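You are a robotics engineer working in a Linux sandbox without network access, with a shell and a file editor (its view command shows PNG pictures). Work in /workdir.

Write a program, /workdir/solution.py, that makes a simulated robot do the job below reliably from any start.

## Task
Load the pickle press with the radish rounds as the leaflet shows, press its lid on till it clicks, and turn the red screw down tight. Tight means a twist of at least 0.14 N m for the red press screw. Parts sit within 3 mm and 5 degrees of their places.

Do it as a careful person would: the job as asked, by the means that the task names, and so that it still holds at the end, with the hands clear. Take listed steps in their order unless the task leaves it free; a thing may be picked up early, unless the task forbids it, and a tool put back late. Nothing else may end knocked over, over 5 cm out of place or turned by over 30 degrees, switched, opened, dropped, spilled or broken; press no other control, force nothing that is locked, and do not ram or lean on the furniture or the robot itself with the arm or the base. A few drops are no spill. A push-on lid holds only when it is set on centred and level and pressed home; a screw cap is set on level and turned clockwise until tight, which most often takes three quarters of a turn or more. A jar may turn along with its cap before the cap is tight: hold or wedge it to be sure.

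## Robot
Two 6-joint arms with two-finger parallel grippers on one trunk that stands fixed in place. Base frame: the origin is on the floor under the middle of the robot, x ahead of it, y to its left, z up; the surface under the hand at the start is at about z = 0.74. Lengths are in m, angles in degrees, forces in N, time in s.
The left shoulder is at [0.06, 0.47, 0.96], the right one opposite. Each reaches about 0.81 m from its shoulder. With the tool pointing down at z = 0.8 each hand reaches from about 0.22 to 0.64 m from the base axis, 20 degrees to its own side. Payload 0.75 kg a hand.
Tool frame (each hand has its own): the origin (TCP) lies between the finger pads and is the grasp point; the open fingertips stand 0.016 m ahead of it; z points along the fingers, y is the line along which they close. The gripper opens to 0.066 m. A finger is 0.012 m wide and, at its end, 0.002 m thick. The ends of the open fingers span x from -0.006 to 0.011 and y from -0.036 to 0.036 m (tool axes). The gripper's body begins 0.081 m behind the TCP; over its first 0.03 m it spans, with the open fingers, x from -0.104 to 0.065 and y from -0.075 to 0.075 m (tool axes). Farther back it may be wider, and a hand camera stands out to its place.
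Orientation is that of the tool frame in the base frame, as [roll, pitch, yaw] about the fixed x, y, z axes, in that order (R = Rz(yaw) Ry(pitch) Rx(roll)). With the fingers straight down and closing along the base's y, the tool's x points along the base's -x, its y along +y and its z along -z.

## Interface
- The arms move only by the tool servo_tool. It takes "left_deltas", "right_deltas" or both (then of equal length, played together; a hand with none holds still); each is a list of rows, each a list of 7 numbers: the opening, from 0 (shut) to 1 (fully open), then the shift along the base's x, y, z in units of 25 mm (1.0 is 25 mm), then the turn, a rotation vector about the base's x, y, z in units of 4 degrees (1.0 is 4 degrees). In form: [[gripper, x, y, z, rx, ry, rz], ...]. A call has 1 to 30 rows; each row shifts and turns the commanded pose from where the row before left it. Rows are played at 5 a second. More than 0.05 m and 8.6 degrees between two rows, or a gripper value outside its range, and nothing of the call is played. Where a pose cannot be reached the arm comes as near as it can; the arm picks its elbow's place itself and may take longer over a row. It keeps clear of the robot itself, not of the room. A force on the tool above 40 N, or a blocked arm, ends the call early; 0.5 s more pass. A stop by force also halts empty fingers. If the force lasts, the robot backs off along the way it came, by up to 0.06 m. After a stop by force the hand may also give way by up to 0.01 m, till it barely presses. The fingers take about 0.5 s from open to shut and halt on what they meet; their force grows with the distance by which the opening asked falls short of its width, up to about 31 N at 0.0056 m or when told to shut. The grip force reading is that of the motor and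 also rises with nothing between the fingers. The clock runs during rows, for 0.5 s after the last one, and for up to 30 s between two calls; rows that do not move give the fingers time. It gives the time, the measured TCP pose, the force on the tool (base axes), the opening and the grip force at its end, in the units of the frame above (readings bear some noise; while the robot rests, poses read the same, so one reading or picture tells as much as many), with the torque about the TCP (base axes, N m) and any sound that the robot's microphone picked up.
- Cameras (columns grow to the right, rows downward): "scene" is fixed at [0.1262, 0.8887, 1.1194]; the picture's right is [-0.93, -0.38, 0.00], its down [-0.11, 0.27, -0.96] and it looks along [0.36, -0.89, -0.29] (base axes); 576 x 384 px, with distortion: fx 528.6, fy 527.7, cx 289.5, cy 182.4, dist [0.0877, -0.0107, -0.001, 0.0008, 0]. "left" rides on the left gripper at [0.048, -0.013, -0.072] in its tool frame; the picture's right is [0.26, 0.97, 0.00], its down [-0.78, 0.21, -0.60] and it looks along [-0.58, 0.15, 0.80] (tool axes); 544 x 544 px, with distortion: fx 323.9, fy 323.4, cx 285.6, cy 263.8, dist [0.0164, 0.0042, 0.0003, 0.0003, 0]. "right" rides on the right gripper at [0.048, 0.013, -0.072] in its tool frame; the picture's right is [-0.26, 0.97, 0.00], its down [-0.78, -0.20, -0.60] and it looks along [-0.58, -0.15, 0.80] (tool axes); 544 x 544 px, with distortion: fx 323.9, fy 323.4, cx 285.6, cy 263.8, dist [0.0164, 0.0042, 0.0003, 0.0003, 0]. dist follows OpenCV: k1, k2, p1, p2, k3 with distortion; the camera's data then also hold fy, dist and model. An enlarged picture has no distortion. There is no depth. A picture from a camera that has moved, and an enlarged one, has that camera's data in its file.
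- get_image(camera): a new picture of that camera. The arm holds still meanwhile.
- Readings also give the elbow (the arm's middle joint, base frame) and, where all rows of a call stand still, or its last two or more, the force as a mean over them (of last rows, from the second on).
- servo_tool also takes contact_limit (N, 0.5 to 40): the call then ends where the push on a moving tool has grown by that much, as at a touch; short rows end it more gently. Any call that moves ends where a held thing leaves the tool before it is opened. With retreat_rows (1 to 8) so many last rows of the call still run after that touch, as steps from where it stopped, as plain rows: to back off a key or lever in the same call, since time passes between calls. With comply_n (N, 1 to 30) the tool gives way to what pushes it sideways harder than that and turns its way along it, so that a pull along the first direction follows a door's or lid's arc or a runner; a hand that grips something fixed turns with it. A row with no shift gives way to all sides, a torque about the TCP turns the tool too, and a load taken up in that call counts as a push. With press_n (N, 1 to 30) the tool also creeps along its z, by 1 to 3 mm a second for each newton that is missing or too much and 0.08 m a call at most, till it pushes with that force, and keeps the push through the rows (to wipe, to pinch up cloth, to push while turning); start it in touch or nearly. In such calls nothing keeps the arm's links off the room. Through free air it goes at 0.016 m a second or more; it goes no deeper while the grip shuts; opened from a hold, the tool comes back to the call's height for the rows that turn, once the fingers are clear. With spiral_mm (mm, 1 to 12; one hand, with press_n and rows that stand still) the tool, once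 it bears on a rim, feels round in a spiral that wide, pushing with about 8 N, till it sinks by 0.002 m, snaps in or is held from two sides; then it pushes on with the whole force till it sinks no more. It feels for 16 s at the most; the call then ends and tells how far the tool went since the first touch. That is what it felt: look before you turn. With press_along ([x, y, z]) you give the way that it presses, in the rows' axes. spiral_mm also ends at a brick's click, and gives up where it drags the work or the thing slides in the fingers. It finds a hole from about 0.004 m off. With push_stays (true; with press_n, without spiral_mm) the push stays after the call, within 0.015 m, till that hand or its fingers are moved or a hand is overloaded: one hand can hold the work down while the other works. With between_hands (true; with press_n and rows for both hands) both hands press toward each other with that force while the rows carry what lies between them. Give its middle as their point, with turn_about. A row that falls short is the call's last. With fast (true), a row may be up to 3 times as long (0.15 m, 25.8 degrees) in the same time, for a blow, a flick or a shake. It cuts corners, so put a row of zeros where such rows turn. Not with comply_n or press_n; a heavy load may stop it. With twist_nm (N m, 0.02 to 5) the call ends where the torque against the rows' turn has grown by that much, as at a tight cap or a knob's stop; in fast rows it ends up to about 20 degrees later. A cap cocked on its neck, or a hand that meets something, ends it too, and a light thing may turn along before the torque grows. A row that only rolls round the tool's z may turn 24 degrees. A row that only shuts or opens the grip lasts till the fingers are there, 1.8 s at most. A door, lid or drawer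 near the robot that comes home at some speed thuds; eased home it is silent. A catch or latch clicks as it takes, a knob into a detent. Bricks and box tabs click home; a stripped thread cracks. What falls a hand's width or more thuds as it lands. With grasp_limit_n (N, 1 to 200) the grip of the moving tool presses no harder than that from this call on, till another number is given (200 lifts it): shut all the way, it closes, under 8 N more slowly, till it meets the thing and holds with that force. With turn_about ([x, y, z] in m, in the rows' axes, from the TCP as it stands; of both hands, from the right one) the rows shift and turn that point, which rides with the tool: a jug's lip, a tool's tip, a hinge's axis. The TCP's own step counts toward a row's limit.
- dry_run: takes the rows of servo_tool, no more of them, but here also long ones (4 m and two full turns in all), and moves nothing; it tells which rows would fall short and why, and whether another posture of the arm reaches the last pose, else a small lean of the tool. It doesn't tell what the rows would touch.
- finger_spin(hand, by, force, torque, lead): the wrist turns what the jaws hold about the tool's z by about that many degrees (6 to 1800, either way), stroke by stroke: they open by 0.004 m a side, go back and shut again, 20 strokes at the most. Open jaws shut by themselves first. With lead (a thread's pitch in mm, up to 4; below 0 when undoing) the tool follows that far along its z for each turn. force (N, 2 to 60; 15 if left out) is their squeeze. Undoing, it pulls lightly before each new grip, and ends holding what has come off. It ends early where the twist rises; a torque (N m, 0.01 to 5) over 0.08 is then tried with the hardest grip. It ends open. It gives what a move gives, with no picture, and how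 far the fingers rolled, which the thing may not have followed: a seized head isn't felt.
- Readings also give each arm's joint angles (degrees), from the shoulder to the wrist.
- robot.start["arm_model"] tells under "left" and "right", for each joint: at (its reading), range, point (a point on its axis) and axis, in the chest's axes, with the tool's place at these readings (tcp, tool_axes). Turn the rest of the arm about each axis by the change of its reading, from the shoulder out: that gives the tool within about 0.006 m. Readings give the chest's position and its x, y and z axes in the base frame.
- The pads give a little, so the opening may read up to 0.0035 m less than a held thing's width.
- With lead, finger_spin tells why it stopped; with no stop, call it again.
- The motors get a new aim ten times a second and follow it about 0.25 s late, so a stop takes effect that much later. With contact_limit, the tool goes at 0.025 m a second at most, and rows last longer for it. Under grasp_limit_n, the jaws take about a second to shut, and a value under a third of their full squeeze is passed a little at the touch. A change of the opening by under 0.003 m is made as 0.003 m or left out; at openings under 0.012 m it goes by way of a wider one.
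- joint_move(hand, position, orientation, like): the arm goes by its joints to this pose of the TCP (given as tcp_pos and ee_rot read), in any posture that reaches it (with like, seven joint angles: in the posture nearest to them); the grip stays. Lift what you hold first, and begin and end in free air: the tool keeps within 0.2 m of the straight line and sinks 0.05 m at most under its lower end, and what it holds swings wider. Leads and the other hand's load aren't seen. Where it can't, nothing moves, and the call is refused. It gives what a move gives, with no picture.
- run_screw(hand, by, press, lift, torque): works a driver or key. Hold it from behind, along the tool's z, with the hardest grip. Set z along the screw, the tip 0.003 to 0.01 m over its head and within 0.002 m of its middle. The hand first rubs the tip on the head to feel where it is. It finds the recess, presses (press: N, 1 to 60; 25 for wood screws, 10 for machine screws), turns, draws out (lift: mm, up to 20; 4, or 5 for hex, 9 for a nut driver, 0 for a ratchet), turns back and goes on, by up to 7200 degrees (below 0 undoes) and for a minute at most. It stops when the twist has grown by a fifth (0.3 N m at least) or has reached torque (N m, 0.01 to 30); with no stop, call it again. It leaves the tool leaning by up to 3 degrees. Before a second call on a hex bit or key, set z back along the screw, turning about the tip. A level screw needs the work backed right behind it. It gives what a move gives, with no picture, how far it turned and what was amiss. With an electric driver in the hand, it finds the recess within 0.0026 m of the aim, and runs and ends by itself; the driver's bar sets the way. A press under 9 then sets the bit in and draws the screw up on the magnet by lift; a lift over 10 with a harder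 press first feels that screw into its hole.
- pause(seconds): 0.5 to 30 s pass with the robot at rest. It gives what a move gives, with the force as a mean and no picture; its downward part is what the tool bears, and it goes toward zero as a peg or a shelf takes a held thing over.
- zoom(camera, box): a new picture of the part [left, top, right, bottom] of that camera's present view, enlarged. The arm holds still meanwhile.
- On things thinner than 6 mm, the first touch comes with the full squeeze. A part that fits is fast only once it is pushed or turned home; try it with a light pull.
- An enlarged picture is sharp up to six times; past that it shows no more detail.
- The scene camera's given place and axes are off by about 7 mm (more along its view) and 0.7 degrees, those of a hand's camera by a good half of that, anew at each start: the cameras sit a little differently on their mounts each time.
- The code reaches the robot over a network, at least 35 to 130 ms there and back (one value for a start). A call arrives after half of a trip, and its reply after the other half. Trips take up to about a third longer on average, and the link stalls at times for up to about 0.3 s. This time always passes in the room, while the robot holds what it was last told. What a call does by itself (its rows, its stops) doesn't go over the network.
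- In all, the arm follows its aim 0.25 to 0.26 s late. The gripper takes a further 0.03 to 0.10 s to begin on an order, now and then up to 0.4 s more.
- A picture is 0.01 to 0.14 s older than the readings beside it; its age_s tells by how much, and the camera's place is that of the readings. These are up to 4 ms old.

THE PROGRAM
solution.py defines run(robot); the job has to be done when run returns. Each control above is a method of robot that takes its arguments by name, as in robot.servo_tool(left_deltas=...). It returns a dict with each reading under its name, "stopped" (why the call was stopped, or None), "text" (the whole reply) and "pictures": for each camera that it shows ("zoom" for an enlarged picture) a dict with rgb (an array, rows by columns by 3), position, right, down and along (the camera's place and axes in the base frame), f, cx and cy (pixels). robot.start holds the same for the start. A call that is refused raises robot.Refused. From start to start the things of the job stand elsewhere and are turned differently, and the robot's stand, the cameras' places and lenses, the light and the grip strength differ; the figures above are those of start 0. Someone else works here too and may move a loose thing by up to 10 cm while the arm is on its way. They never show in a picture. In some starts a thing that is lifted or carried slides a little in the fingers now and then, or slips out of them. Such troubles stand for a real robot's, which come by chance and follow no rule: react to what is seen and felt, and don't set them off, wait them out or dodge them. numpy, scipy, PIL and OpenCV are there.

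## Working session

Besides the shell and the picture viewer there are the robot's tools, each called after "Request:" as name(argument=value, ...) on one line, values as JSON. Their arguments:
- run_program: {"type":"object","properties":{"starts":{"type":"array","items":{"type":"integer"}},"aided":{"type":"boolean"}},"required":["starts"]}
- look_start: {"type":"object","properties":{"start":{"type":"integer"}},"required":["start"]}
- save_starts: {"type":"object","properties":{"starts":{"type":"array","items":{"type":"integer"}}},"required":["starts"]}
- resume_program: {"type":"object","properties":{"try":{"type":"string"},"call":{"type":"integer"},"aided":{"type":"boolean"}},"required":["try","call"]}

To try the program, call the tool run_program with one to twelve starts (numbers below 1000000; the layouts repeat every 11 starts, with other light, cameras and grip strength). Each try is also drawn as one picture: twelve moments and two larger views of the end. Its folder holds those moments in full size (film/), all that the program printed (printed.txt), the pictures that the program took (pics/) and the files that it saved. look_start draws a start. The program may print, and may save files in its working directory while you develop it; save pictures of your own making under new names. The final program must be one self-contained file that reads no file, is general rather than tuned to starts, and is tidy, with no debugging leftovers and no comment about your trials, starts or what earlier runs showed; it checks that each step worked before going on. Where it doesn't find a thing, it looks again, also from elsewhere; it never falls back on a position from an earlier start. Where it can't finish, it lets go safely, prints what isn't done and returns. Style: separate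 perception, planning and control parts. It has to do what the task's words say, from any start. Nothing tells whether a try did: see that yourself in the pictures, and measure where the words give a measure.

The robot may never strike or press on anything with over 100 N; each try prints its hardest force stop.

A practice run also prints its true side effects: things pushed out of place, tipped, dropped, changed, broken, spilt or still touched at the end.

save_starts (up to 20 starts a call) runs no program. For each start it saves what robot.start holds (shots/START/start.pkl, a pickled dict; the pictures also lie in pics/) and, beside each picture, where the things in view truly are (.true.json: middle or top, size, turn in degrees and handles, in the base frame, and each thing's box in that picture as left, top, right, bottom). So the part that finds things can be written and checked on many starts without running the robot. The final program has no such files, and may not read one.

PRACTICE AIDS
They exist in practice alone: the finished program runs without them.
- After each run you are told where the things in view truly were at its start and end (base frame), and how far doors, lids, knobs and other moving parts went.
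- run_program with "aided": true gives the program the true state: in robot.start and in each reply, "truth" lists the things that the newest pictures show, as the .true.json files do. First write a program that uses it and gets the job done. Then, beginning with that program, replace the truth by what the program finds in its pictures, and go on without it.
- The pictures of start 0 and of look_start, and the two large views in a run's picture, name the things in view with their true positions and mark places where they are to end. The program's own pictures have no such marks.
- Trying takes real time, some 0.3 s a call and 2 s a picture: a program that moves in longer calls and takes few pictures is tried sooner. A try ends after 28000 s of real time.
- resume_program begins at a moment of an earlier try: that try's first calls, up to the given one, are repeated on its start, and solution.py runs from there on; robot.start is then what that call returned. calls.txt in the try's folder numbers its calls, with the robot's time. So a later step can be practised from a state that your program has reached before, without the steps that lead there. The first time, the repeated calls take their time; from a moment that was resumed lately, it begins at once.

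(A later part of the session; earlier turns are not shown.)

```bash
cd /workdir && ls -la . src dev tmp runs | head -150
```

```text
.:
total 84
drwxr-xr-x  9 agent agent  4096 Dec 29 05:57 .
drwxr-xr-x 22 root  root   4096 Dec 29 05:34 ..
drwxr-xr-x  2 agent agent  4096 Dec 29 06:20 dev
drwxr-xr-x  2 agent agent  4096 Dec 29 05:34 pics
drwxr-xr-x 21 agent agent  4096 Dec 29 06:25 runs
drwxr-xr-x 22 agent agent  4096 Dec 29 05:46 shots
-rw-r--r--  1 agent agent 41732 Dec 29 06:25 solution.py
drwxr-xr-x  2 agent agent  4096 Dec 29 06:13 src
drwxr-xr-x  3 agent agent  4096 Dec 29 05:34 start0
drwxr-xr-x  2 agent agent  4096 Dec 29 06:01 tmp

dev:
total 76
drwxr-xr-x 2 agent agent 4096 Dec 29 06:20 .
drwxr-xr-x 9 agent agent 4096 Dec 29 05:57 ..
-rw-r--r-- 1 agent agent  233 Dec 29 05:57 base.py
-rw-r--r-- 1 agent agent 3934 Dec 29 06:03 cal1.py
-rw-r--r-- 1 agent agent 4203 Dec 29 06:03 cal2.py
-rw-r--r-- 1 agent agent 2342 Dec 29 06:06 cal3.py
-rw-r--r-- 1 agent agent 1326 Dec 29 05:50 e1.py
-rw-r--r-- 1 agent agent 1690 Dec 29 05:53 e2.py
-rw-r--r-- 1 agent agent 1963 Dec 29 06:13 e3.py
-rw-r--r-- 1 agent agent 1763 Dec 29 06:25 e4.py
-rw-r--r-- 1 agent agent 1237 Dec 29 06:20 e5.py
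-rw-r--r-- 1 agent agent 2714 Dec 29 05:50 explib.py
-rw-r--r-- 1 agent agent  589 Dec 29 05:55 io_.py
-rw-r--r-- 1 agent agent  403 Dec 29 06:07 kin.py
-rw-r--r-- 1 agent agent  754 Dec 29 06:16 lib.py
-rw-r--r-- 1 agent agent  744 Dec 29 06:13 logged.py
-rw-r--r-- 1 agent agent  933 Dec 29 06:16 plot.py
-rw-r--r-- 1 agent agent 2399 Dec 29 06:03 shapes0.py

runs:
total 84
drwxr-xr-x 21 agent agent 4096 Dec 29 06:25 .
drwxr-xr-x  9 agent agent 4096 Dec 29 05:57 ..
drwxr-xr-x  4 agent agent 4096 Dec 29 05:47 002_start0
drwxr-xr-x  3 agent agent 4096 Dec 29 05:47 003_start7
drwxr-xr-x  4 agent agent 4096 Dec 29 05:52 004_start0
drwxr-xr-x  4 agent agent 4096 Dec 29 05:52 004_start11
drwxr-xr-x  4 agent agent 4096 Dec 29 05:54 005_start0
drwxr-xr-x  4 agent agent 4096 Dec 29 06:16 006_start0
drwxr-xr-x  4 agent agent 4096 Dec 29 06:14 006_start100
drwxr-xr-x  4 agent agent 4096 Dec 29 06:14 006_start101
drwxr-xr-x  4 agent agent 4096 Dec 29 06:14 006_start102
drwxr-xr-x  4 agent agent 4096 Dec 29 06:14 006_start103
drwxr-xr-x  4 agent agent 4096 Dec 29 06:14 006_start104
drwxr-xr-x  4 agent agent 4096 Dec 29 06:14 006_start105
drwxr-xr-x  4 agent agent 4096 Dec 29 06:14 006_start106
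drwxr-xr-x  4 agent agent 4096 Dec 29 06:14 006_start107
drwxr-xr-x  4 agent agent 4096 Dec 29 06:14 006_start108
drwxr-xr-x  4 agent agent 4096 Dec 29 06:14 006_start109
drwxr-xr-x  4 agent agent 4096 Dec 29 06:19 007_start0
drwxr-xr-x  4 agent agent 4096 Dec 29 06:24 008_start103
drwxr-xr-x  4 agent agent 4096 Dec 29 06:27 009_start0

src:
total 64
drwxr-xr-x 2 agent agent  4096 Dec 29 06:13 .
drwxr-xr-x 9 agent agent  4096 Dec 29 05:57 ..
-rw-r--r-- 1 agent agent   822 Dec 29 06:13 0_head.py
-rw-r--r-- 1 agent agent  5333 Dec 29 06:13 a_geometry.py
-rw-r--r-- 1 agent agent  7203 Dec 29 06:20 b_models.py
-rw-r--r-- 1 agent agent 12294 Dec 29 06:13 c_vision.py
-rw-r--r-- 1 agent agent  5886 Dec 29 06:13 e_world.py
-rw-r--r-- 1 agent agent   834 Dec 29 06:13 f_plan.py
-rw-r--r-- 1 agent agent  6853 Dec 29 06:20 g_arm.py

tmp:
total 34328
drwxr-xr-x 2 agent agent    4096 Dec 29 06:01 .
drwxr-xr-x 9 agent agent    4096 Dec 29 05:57 ..
-rw-r--r-- 1 agent agent     710 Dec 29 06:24 a.py
-rw-r--r-- 1 agent agent 5029655 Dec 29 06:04 c0.png
-rw-r--r-- 1 agent agent 4777740 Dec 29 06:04 c1.png
-rw-r--r-- 1 agent agent 4622033 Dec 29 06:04 c2.png
-rw-r--r-- 1 agent agent 4680225 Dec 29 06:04 c3.png
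-rw-r--r-- 1 agent agent 4567596 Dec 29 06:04 c4.png
-rw-r--r-- 1 agent agent 4657472 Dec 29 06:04 c5.png
-rw-r--r-- 1 agent agent  263961 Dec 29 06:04 cal1.pkl
-rw-r--r-- 1 agent agent  237477 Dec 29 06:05 cal2.pkl
-rw-r--r-- 1 agent agent  233482 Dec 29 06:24 m.png
-rw-r--r-- 1 agent agent 2152292 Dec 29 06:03 m2.png
-rw-r--r-- 1 agent agent     690 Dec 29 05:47 mont.py
-rw-r--r-- 1 agent agent    9819 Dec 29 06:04 o.txt
-rw-r--r-- 1 agent agent 1955090 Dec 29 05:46 scene_a.png
-rw-r--r-- 1 agent agent 1919820 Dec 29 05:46 scene_b.png
```

```bash
cd /workdir && cat src/0_head.py src/a_geometry.py src/b_models.py
```

```text
"""Load the pickle press, press its lid on and turn the red screw down tight.

The order is the leaflet's: drain rack, four radish rounds, pressure plate,
lid, screw. The file has four parts:

  models      the shapes of the parts, of the gripper and of the arms
  perception  shapes are fitted to the edges in the hand cameras' pictures; a
              Kalman filter turns the fits into the poses of the parts and
              into the errors of the arms' readings
  planning    grasps, viewpoints and paths that are in reach and in free air
  control     the arms' soft joints, and the steps of the job with their checks

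Lengths are in metres and angles in radians; poses are 4 x 4 matrices.
"""
import itertools

import cv2
import numpy as np
from scipy import ndimage
from scipy.spatial.transform import Rotation


# ----------------------------------------------------------------------------
# Models, part 1: rigid poses and shapes
# ----------------------------------------------------------------------------
MM = 1e-3
DEG = np.pi / 180
UP = np.array([0.0, 0.0, 1.0])


def unit(v):
    v = np.asarray(v, float)
    return v / np.maximum(np.linalg.norm(v, axis=-1, keepdims=True), 1e-12)


def rot(vector):
    """Rotation matrix of a rotation vector (radians)."""
    return cv2.Rodrigues(np.array(vector, float))[0]


def rotvec(matrix):
    return Rotation.from_matrix(matrix).as_rotvec()


def rx(a):
    c, s = np.cos(a), np.sin(a)
    return np.array([[1, 0, 0], [0, c, -s], [0, s, c]])


def ry(a):
    c, s = np.cos(a), np.sin(a)
    return np.array([[c, 0, s], [0, 1, 0], [-s, 0, c]])


def rz(a):
    c, s = np.cos(a), np.sin(a)
    return np.array([[c, -s, 0], [s, c, 0], [0, 0, 1]])


def pose(position=(0, 0, 0), rotation=np.eye(3)):
    T = np.eye(4)
    T[:3, :3], T[:3, 3] = rotation, position
    return T


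def inverse(T):
    return pose(-T[:3, :3].T @ T[:3, 3], T[:3, :3].T)


def carry(T, points):
    return np.asarray(points) @ T[:3, :3].T + T[:3, 3]


def nudged(T, step):
    """Pose shifted by step[:3] and turned about its own origin by step[3:]."""
    return pose(T[:3, 3] + step[:3], rot(step[3:6]) @ T[:3, :3])


def raised(T, height):
    return pose(T[:3, 3] + height * UP, T[:3, :3])


def frame_of(position, x, z):
    """Pose with that z axis, and its x axis as near to x as may be."""
    z = unit(z)
    y = unit(np.cross(z, x))
    return pose(position, np.c_[np.cross(y, z), y, z])


def offset(T, start):
    """The step for which nudged(start, step) is T."""
    return np.r_[T[:3, 3] - start[:3, 3], rotvec(T[:3, :3] @ start[:3, :3].T)]


def wrap(angle, period=2 * np.pi):
    return (angle + period / 2) % period - period / 2


def yaw_of(T):
    return np.arctan2(T[1, 0] - T[0, 1], T[0, 0] + T[1, 1])


def tilt_of(T):
    return np.arccos(np.clip(T[2, 2], -1, 1))


def circle(radius, count=36):
    a = np.arange(count) * 2 * np.pi / count
    return (radius * np.array([np.cos(a), np.sin(a)])).T


def rounded(half_x, half_y, radius):
    """Outline of a rectangle with round corners, anticlockwise."""
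    arc = np.linspace(0, np.pi / 2, 5)
    return np.concatenate([
        np.c_[sx * (half_x - radius) + radius * np.cos(arc + k * np.pi / 2),
              sy * (half_y - radius) + radius * np.sin(arc + k * np.pi / 2)]
        for k, (sx, sy) in enumerate([(1, 1), (-1, 1), (-1, -1), (1, -1)])])


def oblong(half_x, half_y):
    return np.array([[1, 1], [-1, 1], [-1, -1], [1, -1]]) * [half_x, half_y]


def ring(outline, z):
    return np.c_[outline, np.full(len(outline), z)]


class Shape:
    """A part as the cameras see it: faces that hide, and points on its edges.

    It is built in millimetres. Each edge point has a tangent, the normals of
    the two faces that meet there, a colour and a kind.
    """
    SOLID, PRINTED = range(2)

    def __init__(self):
        self.triangles = np.zeros((0, 3, 3))
        self.dots = np.zeros((0, 3))
        self._rows = []

    def _edge(self, a, b, first, second, colour, kind):
        count = int(np.ceil(np.linalg.norm(b - a) / 2.6))
        for s in (np.arange(count) + 0.5) / count:
            self._rows.append(((a + s * (b - a)) * MM, unit(b - a), first, second, colour, kind))

    def loft(self, rings, colour, hides=True, shows=True):
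        """A solid through equal-sized anticlockwise rings, from the bottom up."""
        rings = np.array(rings, float)
        after = np.roll(rings, -1, axis=1)
        sides = unit(np.cross(after[1:] - rings[:-1], rings[1:] - after[:-1]))
        normals = [np.tile(-UP, (rings.shape[1], 1)), *sides, np.tile(UP, (rings.shape[1], 1))]
        for level in range(len(rings) if shows else 0):
            for k in range(rings.shape[1]):
                self._edge(rings[level, k], after[level, k], normals[level][k],
                           normals[level + 1][k], colour, self.SOLID)
                if level < len(sides):
                    self._edge(rings[level, k], rings[level + 1, k], sides[level][k],
                               sides[level][k - 1], colour, self.SOLID)
        if hides:
            faces = [np.stack([rings[:-1], after[:-1], after[1:]], 2).reshape(-1, 3, 3),
                     np.stack([rings[:-1], after[1:], rings[1:]], 2).reshape(-1, 3, 3)]
            for end in (0, -1):
                middle = np.tile(rings[end].mean(0), (rings.shape[1], 1))
                faces.append(np.stack([rings[end], after[end], middle], 1))
            self.triangles = np.concatenate([self.triangles] + [f * MM for f in faces])
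        return self

    def prism(self, outline, bottom, top, colour, **options):
        return self.loft([ring(outline, bottom), ring(outline, top)], colour, **options)

    def line(self, outline, z, colour):
        """A closed line on a level face, with that colour on its left."""
        points = ring(outline, z)
        for a, b in zip(points, np.roll(points, -1, axis=0)):
            self._edge(a, b, UP, UP, colour, self.PRINTED)
        return self

    def done(self):
        (self.points, self.tangents, self.first, self.second,
         self.colours, self.kinds) = map(np.array, zip(*self._rows))
        return self
# ----------------------------------------------------------------------------
# Models, part 2: the parts, the gripper and the arms
# ----------------------------------------------------------------------------
TABLE = 0.74
HANDS = ("left", "right")
RADISHES = tuple(f"radish {k}" for k in range(1, 5))


def part_shapes():
    """The parts, each with its origin under its middle; the screw's is under its knob."""
    tub = (Shape().prism(rounded(58.1, 58.1, 8.2), 2.7, 66, "clear", hides=False)
           .line(rounded(54.1, 54.1, 5.2), 66, "any").done())
    rack = (Shape().prism(rounded(53, 53, 2), 6.2, 7, "white")
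            .prism(oblong(48.9, 1.85), 7, 25, "white")
            .prism(oblong(1.85, 48.9), 7, 14.3, "white").done())
    rack.dots = np.array([[x, y, 7] for x, y in itertools.product(
        (-40, -25, -10, 10, 25, 40), repeat=2)]) * MM
    radish = (Shape().loft([ring(circle(r), z) for r, z in
                            ((19.2, 2), (19.65, 7), (19.65, 18), (19.35, 22))], "green")
              .line(circle(14.4), 22, "pink").done())
    plate = (Shape().prism(rounded(52.7, 52.7, 2), 4.2, 5.7, "yellow")
             .prism(circle(13.85), 5.7, 22, "yellow").done())
    lid = (Shape().prism(oblong(58.05, 58.05), 9, 11.9, "teal")
           .prism(oblong(53.6, 53.6), 0, 9, "teal", shows=False)
           .prism(circle(18.95), 11.9, 34, "teal").line(circle(7.35), 34, "any").done())
    turn = np.arange(48) * 2 * np.pi / 48
    star = circle(20.7 + 3 * np.cos(6 * turn) + 0.14 * np.cos(12 * turn), 48)
    screw = (Shape().prism(star, 0, 15.25, "red")
             .loft([ring(circle(r, 24), z) for r, z in ((4.55, -40.5), (7, -36), (7, 0))], "white")
             .done())
    return {"tub": tub, "rack": rack, "plate": plate, "lid": lid, "screw": screw,
            **{name: radish for name in RADISHES}}


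SHAPES = part_shapes()


class Gripper:
    """The gripper's solids in the tool frame, at a given opening."""
    OPEN = 66 * MM
    TIP = np.array([2.5, 0, 16]) * MM
    BODY = np.array([[-104, -75, -230], [65, 75, -72]]) * MM

    def __init__(self, width):
        self.half = width / 2
        corners = np.array(list(itertools.product(*self.BODY.T)))
        self.hull = np.concatenate([corners] + [self.finger(side, h) * MM for side in (1, -1)
                                                for h in (0, 18, 36, 54, 72, 88)])

    def finger(self, side, height):
        """A finger's cross-section so many millimetres above its tip, anticlockwise."""
        inner = self.half / MM + 0.09 * height
        outer = self.half / MM + min(1.5 + 0.435 * height, 25)
        corners = np.array([[7.5 + 0.2 * height, outer], [-2.5 - 0.37 * height, outer],
                            [-2.5 - 0.34 * height, inner], [7.5 + 0.29 * height, inner]])
        return ring(corners if side > 0 else corners[::-1] * [1, -1], 16 - height)

    def fingers(self):
        """The fingers' ends, which the hand's own camera sees."""
        shape = Shape()
        for side in (1, -1):
            shape.loft([self.finger(side, 38), self.finger(side, 0)], "dark")
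        return shape.done()

    def screens(self, whole):
        """Triangles that hide what lies behind the fingers, or the whole hand."""
        shape = Shape()
        for side in (1, -1):
            rings = [self.finger(side, h) for h in (88, 54, 0)]
            rings[0][[0, 3], 0] += 6
            shape.loft(rings, "dark", shows=False)
        if whole:
            low, high = self.BODY / MM
            shape.prism(oblong(*(high - low)[:2] / 2) + (high + low)[:2] / 2, low[2], high[2],
                        "dark", shows=False)
        return shape.triangles

    def distance(self, points):
        """About how far points in the tool frame lie outside the gripper."""
        x, y, z = points.T
        height, side = 16 * MM - z, np.abs(y) - self.half
        beyond = np.array([np.maximum(x - 7.5 * MM - 0.27 * height, -2.5 * MM - 0.36 * height - x),
                           np.maximum(side - np.minimum(1.5 * MM + 0.435 * height, 25 * MM),
                                      0.09 * height - side), -height]) * [[0.95], [0.92], [1]]
        body = np.maximum(self.BODY[0] - points, points - self.BODY[1]).T
        return np.minimum(*[np.linalg.norm(np.maximum(d, 0), axis=0) + np.minimum(d.max(0), 0)
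                            for d in (beyond, body)])


class Chain:
    """An arm's joints: waist, shoulder, elbow, forearm roll, wrist pitch, wrist roll."""
    UPPER = np.array([0.06, 0.0, 0.3])
    FOREARM = 0.3
    HAND = 0.2
    SHIFT = np.arctan2(UPPER[0], UPPER[2])
    LOWEST = np.array([-170, -100, SHIFT / DEG + 18, -170, -100, -171]) * DEG
    HIGHEST = np.array([170, 66, 165, 170, 122, 171]) * DEG

    def __init__(self, model, chest):
        self.shoulder = np.add(chest, model["point"][1])
        self.signs = np.where([1, 0, 0, 1, 0, 1], np.sign(model["axis"][0][2]), 1) * DEG

    def angles(self, reading):
        return np.delete(reading, 2) * self.signs

    def forward(self, q):
        forearm = rz(q[0]) @ ry(q[1] + q[2])
        tool = forearm @ rz(q[3]) @ ry(q[4]) @ rz(q[5])
        return pose(self.shoulder + rz(q[0]) @ ry(q[1]) @ self.UPPER
                    + self.FOREARM * forearm[:, 2] + self.HAND * tool[:, 2], tool)

    def solve(self, T, near):
        """The angles nearest to the given ones that reach T, or stretch toward it."""
        x, y, z = T[:3, 3] - self.HAND * T[:3, 2] - self.shoulder
        upper = np.hypot(self.UPPER[0], self.UPPER[2])
        bend = np.arccos(np.clip((x * x + y * y + z * z - upper ** 2 - self.FOREARM ** 2)
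                                 / (2 * upper * self.FOREARM), -1, 1))
        slant = np.arctan2(np.hypot(x, y), z) - np.arctan2(self.FOREARM * np.sin(bend),
                                                           upper + self.FOREARM * np.cos(bend))
        waist = np.arctan2(y, x)
        W = (rz(waist) @ ry(slant + bend)).T @ T[:3, :3]
        ways = [np.array([waist, slant - self.SHIFT, bend + self.SHIFT,
                          np.arctan2(s * W[1, 2], s * W[0, 2]),
                          s * np.arccos(np.clip(W[2, 2], -1, 1)),
                          np.arctan2(s * W[2, 1], -s * W[2, 0])]) for s in (1, -1)]
        return min(ways, key=lambda q: np.abs(q - near)[3:5].sum())

    def slopes(self, q):
        """The tool's step for a step of each joint."""
        here = self.forward(q)
        return np.stack([offset(self.forward(q + step), here) / 1e-6
                         for step in 1e-6 * np.eye(6)], 1)

    def reach(self, q):
        """How far the wrist stands out from the shoulder."""
        return (ry(q[1]) @ self.UPPER)[0] + self.FOREARM * np.sin(q[1] + q[2])

    def allows(self, q):
        return bool((q > self.LOWEST).all() and (q < self.HIGHEST).all())

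    def bearing(self, point):
        """The direction in which the arm reaches out to that point."""
        return np.arctan2(*(point - self.shoulder)[1::-1])


def tool_pose(position, bearing, tilt=0.0, roll=0.0):
    """Fingers down, then tilted outward along the bearing; the camera rides on the near side."""
    return pose(position, rz(bearing) @ ry(np.pi - tilt) @ rz(roll))
```

```bash
cd /workdir && cat src/c_vision.py src/e_world.py src/f_plan.py
```

```text
# ----------------------------------------------------------------------------
# Perception, part 1: fitting a shape to a picture
# ----------------------------------------------------------------------------
# For each colour, the mix of red, green and blue that rises on entering it.
CONTRAST = {"teal": (-1.0, 0.5, 0.5), "yellow": (-0.5, 1.4, -0.9), "white": (-0.2, 0.1, 0.8),
            "clear": (-1.3, 0.0, 1.3), "green": (-0.9, 1.6, -0.7), "pink": (0.5, -1.0, 0.3),
            "red": (0.9, -1.1, 0.0), "dark": (-0.4, -0.4, -0.3), "any": (0.6, 0.6, 0.6)}


class Picture:
    """A picture and its lens. Points are given in the camera's own frame."""

    def __init__(self, data):
        self.rgb = np.asarray(data["rgb"])
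        self.smooth = cv2.GaussianBlur(self.rgb.astype(np.float32), (0, 0), 0.9)
        self.size = np.array(self.rgb.shape[1::-1])
        self.focal = np.array([data["f"], data.get("fy", data["f"])], float)
        self.centre = np.array([data["cx"], data["cy"]], float) - 0.5
        self.dist = np.array(data.get("dist", np.zeros(5)), float)
        axes = np.array([data["right"], data["down"], data["along"]], float).T
        self.stated = pose(data["position"], Rotation.from_matrix(axes).as_matrix())

    def project(self, points):
        flat = np.clip(points[..., :2] / np.maximum(points[..., 2:], 1e-3), -2, 2)
        x, y = flat[..., 0], flat[..., 1]
        k1, k2, p1, p2, k3 = self.dist
        r2 = x * x + y * y
        gain = 1 + r2 * (k1 + r2 * (k2 + r2 * k3))
        bent = np.stack([x * gain + 2 * p1 * x * y + p2 * (r2 + 2 * x * x),
                         y * gain + 2 * p2 * x * y + p1 * (r2 + 2 * y * y)], -1)
        return bent * self.focal + self.centre

    def rays(self, pixels):
        matrix = np.eye(3)
        matrix[[0, 1], [0, 1]], matrix[:2, 2] = self.focal, self.centre
        flat = cv2.undistortPoints(np.array(pixels, float).reshape(-1, 1, 2), matrix, self.dist)
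        return np.c_[flat[:, 0], np.ones(len(flat))]

    def shows(self, points, margin=4):
        pixels = self.project(points)
        return ((points[..., 2] > 0.02) & (pixels > margin).all(-1)
                & (pixels < self.size - 1 - margin).all(-1))

    def colour_at(self, pixels):
        grid = pixels.astype(np.float32).reshape(len(pixels), -1, 2)
        values = cv2.remap(self.smooth, grid, None, cv2.INTER_LINEAR,
                           borderMode=cv2.BORDER_REPLICATE)
        return values.reshape(*pixels.shape[:-1], 3)


def behind(points, triangles, slack=0.4 * MM):
    """Which of the points lie behind a triangle, seen from the origin."""
    if not len(triangles) or not len(points):
        return np.zeros(len(points), bool)
    a, b, c = triangles.transpose(1, 0, 2)
    planes = np.stack([np.cross(b, c), np.cross(c, a), np.cross(a, b)])
    volume = np.einsum("ij,ij->i", a, planes[0])
    solid = np.abs(volume) > 1e-14
    planes = (planes[:, solid] / volume[solid, None]).astype(np.float32)
    nearer = points * (1 - slack / np.linalg.norm(points, axis=1, keepdims=True))
    weights = planes @ nearer.T.astype(np.float32)
    return ((weights.min(0) >= 0) & (weights.sum(0) > 1)).any(0)


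class Outline:
    """The edge points of a shape that a picture should show, if it lies at T."""

    def __init__(self, picture, shape, T, screens):
        self.picture, self.shape, self.T = picture, shape, T
        points = carry(T, shape.points)
        eye = unit(inverse(T)[:3, 3] - shape.points)
        facing = np.c_[(shape.first * eye).sum(1), (shape.second * eye).sum(1)]
        contour = facing.prod(1) < 0
        printed = (shape.kinds == Shape.PRINTED) & (facing[:, 0] > 0.2)
        crease = (facing.min(1) > 0.1) & ((shape.first * shape.second).sum(1) < 0.6)
        index = np.flatnonzero((contour | printed | crease) & picture.shows(points))
        cells = np.round(picture.project(points[index]) / 5).astype(int) @ [1, 1000]
        index = index[np.unique(cells * 2 + contour[index], return_index=True)[1]]

        own = carry(T, shape.triangles)
        index = index[~behind(points[index], own)]
        outward = (shape.first + shape.second)[index]
        outward[printed[index]] = np.cross(shape.tangents[index], UP)[printed[index]]
        across = unit(np.cross(points[index], shape.tangents[index] @ T[:3, :3].T))
        across *= np.sign((across * (outward @ T[:3, :3].T)).sum(1))[:, None]
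        pixel = points[index, 2:] / picture.focal[0]
        keep = ~(behind(points[index] + 3 * pixel * across, screens)
                 | behind(points[index] - 3 * pixel * across, screens))
        index, across, pixel = index[keep], across[keep], pixel[keep]

        self.index, self.points = index, points[index]
        on_itself = behind(3 * (self.points + 1.5 * pixel * across), own)
        self.signed = ((contour[index] & ~on_itself) | printed[index]) & (
            shape.colours[index] != "any")
        self.pixels = picture.project(self.points)
        along = unit(picture.project(self.points + MM * shape.tangents[index] @ T[:3, :3].T)
                     - self.pixels)
        self.normals = along[:, ::-1] * [1, -1]
        self.normals *= np.sign(((picture.project(self.points + pixel * across) - self.pixels)
                                 * self.normals).sum(1))[:, None]
        self.slopes = np.einsum("ni,nij->nj", self.normals, self._slopes(self.points))

        dots = carry(T, shape.dots)
        index = np.flatnonzero(picture.shows(dots, 10))
        for corner in oblong(2.2 * MM, 2.2 * MM):
            index = index[~behind(carry(T, shape.dots[index] + [*corner, 0]),
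                                  np.concatenate([own, screens]))]
        self.dot_index, self.dots = index, dots[index]

    def _slopes(self, points):
        """Pixel motion of the points for a step of the shape's pose."""
        arms = points - self.T[:3, 3]
        motions = [np.tile(axis, (len(points), 1)) for axis in np.eye(3)]
        motions += [np.cross(axis, arms) for axis in np.eye(3)]
        here = self.picture.project(points)
        return np.stack([(self.picture.project(points + 1e-5 * m) - here) / 1e-5
                         for m in motions], -1)

    def edges(self, reach):
        """Strength and exact offset of the picture's edges along each normal."""
        steps = np.arange(-reach - 2, reach + 3)
        line = self.pixels[:, None] + steps[:, None] * self.normals[:, None]
        along = self.normals[:, None, ::-1] * [1, -1]
        profile = sum(self.picture.colour_at(line + k * along) for k in (-1.5, 0, 1.5)) / 3
        change = (profile[:, :-2] - profile[:, 2:]) / 2
        mix = np.array([CONTRAST[c] for c in self.shape.colours[self.index]])
        rise = np.where(self.signed[:, None], np.einsum("nsc,nc->ns", change, mix),
                        np.linalg.norm(change, axis=2))
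        left, middle, right = rise[:, :-2], rise[:, 1:-1], rise[:, 2:]
        peak = (middle >= left) & (middle > right) & (middle > 2.0)
        exact = steps[2:-2] + 0.5 * (right - left) / np.maximum(2 * middle - left - right, 1e-6)
        half = np.where(self.signed, 8.0, 5.0)[:, None]
        return peak * middle ** 2 / (middle ** 2 + half ** 2), np.where(peak, exact, 1e3)

    def dot_offsets(self):
        """Offsets to the dark dots nearest their places, with slopes, as rows."""
        if not len(self.dots):
            return np.zeros(0), np.zeros((0, 6)), self.dot_index
        grid = np.stack(np.meshgrid(*[np.linspace(-7, 7, 43) * MM] * 2), -1).reshape(-1, 2)
        spots = self.dots[:, None] + grid @ self.T[:3, :2].T
        pixels = self.picture.project(spots)
        shade = self.picture.colour_at(pixels).sum(-1).reshape(-1, 43, 43)
        dip = (ndimage.gaussian_filter(shade, (0, 6, 6), mode="nearest")
               - ndimage.gaussian_filter(shade, (0, 3, 3), mode="nearest")).reshape(len(shade), -1)
        best = np.where(np.abs(grid).max(1) < 4.5 * MM, dip, -1).argmax(1)
        spread = np.linalg.norm(grid - grid[best, None], axis=2)
        shade = shade.reshape(dip.shape)
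        rim = np.where((spread > 2.2 * MM) & (spread < 2.8 * MM), shade, np.inf).min(1)
        depth = np.clip(rim[:, None] - shade, 0, None) * (spread < 2.2 * MM)
        good = (depth.max(1) > 12) & (np.abs(grid[best]).max(1) < 4.2 * MM)
        found = (pixels * depth[..., None]).sum(1)[good] / depth.sum(1)[good, None]
        return ((found - self.picture.project(self.dots[good])).ravel(),
                self._slopes(self.dots[good]).reshape(-1, 6), self.dot_index[good])


def search(outline, covariance, rng):
    """The step, among those that the covariance allows, that meets most edges."""
    spread = np.sqrt(np.einsum("ni,ij,nj->n", outline.slopes, covariance, outline.slopes))
    reach = int(np.clip(3 * np.percentile(spread, 90), 5, 90))
    strength = outline.edges(reach)[0] * np.where(outline.signed, 1, 0.3)[:, None]
    root = np.linalg.cholesky(covariance)
    slopes = outline.slopes @ root
    draws = 1.3 * rng.standard_normal((2500, 6))
    draws[0] = 0
    width = max(reach / 14, 1.2)
    for _ in range(5):
        span = np.arange(-int(3 * width), int(3 * width) + 1)
        gain = np.exp(ndimage.grey_dilation(np.log(strength + 1e-4), mode="nearest",
                                            structure=-(span[None] / width) ** 2 / 2))
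        gain[:, [0, -1]] = 0
        where = np.clip(np.rint(draws @ slopes.T).astype(int) + reach, 0, 2 * reach)
        score = gain[np.arange(len(gain)), where].mean(1) - 0.004 * (draws ** 2).sum(1)
        elite = draws[np.argsort(-score)[:25]]
        scatter = np.linalg.inv(4 * np.eye(6) + slopes.T @ slopes / len(slopes) / width ** 2)
        draws = np.concatenate([elite, np.repeat(elite, 25, 0) + rng.standard_normal((625, 6))
                                @ np.linalg.cholesky(scatter).T * 0.6])
        width = max(0.65 * width, 1.0)
    return root @ elite[0]


class Fit:
    """A shape's pose in a camera's frame, as fitted to the picture's edges.

    information and pull are the normal equations of the picture alone at T;
    share is the part of the expected outline that was really found.
    """

    def __init__(self, picture, shape, guess, covariance, screens):
        self.T, self.share, self.count = guess, 0.0, 0
        outline = Outline(picture, shape, guess, screens)
        self.expected = int(outline.signed.sum()) + 2 * len(outline.dots)
        if self.expected < 8 or len(outline.index) < 4:
            return
        covariance = covariance + np.diag([1e-8] * 3 + [1e-6] * 3)
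        self.T = nudged(guess, search(outline, covariance, np.random.default_rng(0)))
        prior = np.linalg.inv(covariance)
        for widths in ((3.0, 2.2, 1.6), (1.6, 1.2, 1.0), (1.0, 0.9, 0.8)):
            outline = Outline(picture, shape, self.T, screens)
            if len(outline.index) < 4:
                return
            strength, offsets = outline.edges(7)
            dots, dot_slopes, self.dot_index = outline.dot_offsets()
            slopes = np.concatenate([outline.slopes, dot_slopes])
            trust = np.r_[np.where(outline.signed, 1.0, 0.25), np.full(len(dots), 4.0)]
            rows, step = np.arange(len(offsets)), np.zeros(6)
            for width in widths:
                moved = slopes @ step
                match = strength * np.exp(-((offsets - moved[rows, None]) / width) ** 2 / 2)
                best = match.argmax(1)
                measured = np.r_[offsets[rows, best], dots]
                match = np.r_[match[rows, best],
                              1 / (1 + ((dots - moved[len(rows):]) / (2 * width)) ** 4)]
                weighted = slopes.T * (trust * match / 0.6 ** 2)
                information, pull = weighted @ slopes, weighted @ measured
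                step = np.linalg.solve(information + prior, pull - prior @ offset(self.T, guess))
            self.T = nudged(self.T, step)
        self.information, self.pull = information, pull - information @ step
        self.outline, self.match, self.measured = outline, match, measured
        sure = np.r_[outline.signed, np.ones(len(dots), bool)]
        self.expected = int(outline.signed.sum()) + 2 * len(outline.dots)
        self.count = int((match[sure] > 0.25).sum())
        self.share = self.count / max(self.expected, 1)
# ----------------------------------------------------------------------------
# Perception, part 3: the estimate of where everything is
# ----------------------------------------------------------------------------
def sigmas(shift, turn):
    """Six standard deviations from millimetres and degrees, each one number or three."""
    return np.r_[np.broadcast_to(shift, 3) * MM, np.broadcast_to(turn, 3) * DEG]


class World:
    """A Kalman filter over the parts' poses, the cameras' mounts and the joints' errors.

    Each frame is kept relative to its parent: the room (None), a hand or the
    tub. A hand's frame follows from its joints' readings, their lasting offsets
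    and their play, which is new after each move.
    """
    PLAY = np.array([0.07, 0.08, 0.10, 0.12, 0.12, 0.20]) * DEG

    def __init__(self, chains):
        self.chains = chains
        self.value, self.slot, self.parent, self.angles = {}, {}, {}, {}
        self.covariance = np.zeros((0, 0))
        for hand in HANDS:
            self.angles[hand] = np.zeros(6)
            self.set((hand, "offset"), np.zeros(6), np.full(6, 2.2 * DEG))
            self.set((hand, "play"), np.zeros(6), self.PLAY)

    def set(self, key, value, sigma, parent=None):
        """Start a frame afresh, unrelated to all else."""
        if key not in self.slot:
            self.slot[key] = len(self.covariance) + np.arange(6)
            self.covariance = np.pad(self.covariance, (0, 6))
        slot = self.slot[key]
        self.covariance[slot], self.covariance[:, slot] = 0, 0
        self.covariance[slot, slot] = np.square(sigma)
        self.value[key], self.parent[key] = value, parent

    def forget(self, name):
        for child in [key for key, parent in self.parent.items() if parent == name]:
            self.forget(child)
        del self.value[name], self.parent[name]

    def parts(self):
        return [name for name in SHAPES if name in self.value]

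    def held(self, hand):
        return next((name for name in self.parts() if self.parent[name] == hand), None)

    def error(self, hand):
        """What must be added to a hand's joint readings."""
        return self.value[hand, "offset"] + self.value[hand, "play"]

    def frame(self, name, seen_from=None):
        if seen_from is not None:
            return inverse(self.frame(seen_from)) @ self.frame(name)
        if name in HANDS:
            return self.chains[name].forward(self.angles[name] + self.error(name))
        parent = self.parent[name]
        return self.value[name] if parent is None else self.frame(parent) @ self.value[name]

    def _keys(self, name):
        if name is None:
            return []
        if name in HANDS:
            return [(name, "offset"), (name, "play")]
        return [name] + self._keys(self.parent[name])

    def _stepped(self, key, step):
        value = self.value[key]
        return value + step if value.ndim == 1 else nudged(value, step)

    def _slopes(self, name, seen_from):
        """How the relative pose changes with the state."""
        here = self.frame(name, seen_from)
        slopes = np.zeros((6, len(self.covariance)))
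        for key in set(self._keys(name)) ^ set(self._keys(seen_from)):
            value = self.value[key]
            for column, step in zip(self.slot[key], 1e-6 * np.eye(6)):
                self.value[key] = self._stepped(key, step)
                slopes[:, column] = offset(self.frame(name, seen_from), here) / 1e-6
                self.value[key] = value
        return slopes

    def spread(self, name, seen_from=None):
        """Covariance of the relative pose."""
        slopes = self._slopes(name, seen_from)
        return slopes @ self.covariance @ slopes.T

    def moved(self, hand, angles):
        """Take new joint readings: the farther a joint went, the less its old play counts."""
        kept = np.exp(-np.maximum(np.abs(angles - self.angles[hand]) - 0.03 * DEG, 0) / (3 * DEG))
        slot = self.slot[hand, "play"]
        self.covariance[slot] *= kept[:, None]
        self.covariance[:, slot] *= kept
        self.covariance[slot, slot] += (1 - kept ** 2) * self.PLAY ** 2
        self.value[hand, "play"] = kept * self.value[hand, "play"]
        self.angles[hand] = angles

    def loosen(self, name, sigma, axes=np.eye(3)):
        """The part may have shifted on its parent by so much along the given axes."""
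        root = np.kron(np.eye(2), axes) * sigma
        self.covariance[np.ix_(self.slot[name], self.slot[name])] += root @ root.T

    def attach(self, name, parent):
        """From now on the part moves with that parent."""
        slot, slopes = self.slot[name], self._slopes(name, parent)
        self.value[name], self.parent[name] = self.frame(name, parent), parent
        self.covariance[slot] = slopes @ self.covariance
        self.covariance[:, slot] = self.covariance @ slopes.T

    def measure(self, name, seen_from, T, information, pull=np.zeros(6)):
        """Take in normal equations for the relative pose, set up at T."""
        start, step = dict(self.value), np.zeros(len(self.covariance))
        for _ in range(2):
            slopes = self._slopes(name, seen_from)
            miss = offset(self.frame(name, seen_from), T) - slopes @ step
            cross = self.covariance @ slopes.T
            gain = cross @ np.linalg.inv(np.eye(6) + information @ slopes @ cross)
            step = gain @ (pull - information @ miss)
            self.value = dict(start)
            self.value = {key: self._stepped(key, step[self.slot[key]]) for key in start}
        self.covariance -= gain @ information @ cross.T
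        self.covariance = (self.covariance + self.covariance.T) / 2

    def impose(self, name, seen_from, T, sigma):
        """Take in that the relative pose is T, as far as sigma is finite."""
        self.measure(name, seen_from, T, np.diag(1 / np.square(sigma)))
def path_between(chain, start, end, step=25 * MM, turn=6 * DEG):
    """Joint angles, row by row, that take the tool along a straight line and ease off."""
    first, last = chain.forward(start), chain.forward(end)
    count = max(np.linalg.norm((last - first)[:3, 3]) / step, np.abs(end - start).max() / turn,
                np.linalg.norm(offset(last, first)[3:]) / turn)
    count = int(np.ceil(1.25 * count + 1e-6))
    shares = np.arange(1, count + 1) / count
    path = []
    for share in shares - 0.25 * np.sin(2 * np.pi * shares) / (2 * np.pi):
        q = start + share * (end - start)
        T = pose((first + share * (last - first))[:3, 3], chain.forward(q)[:3, :3])
        straight = chain.solve(T, q)
        path.append(straight if chain.allows(straight) and np.abs(straight - q).max() < 0.6 else q)
    return path
```

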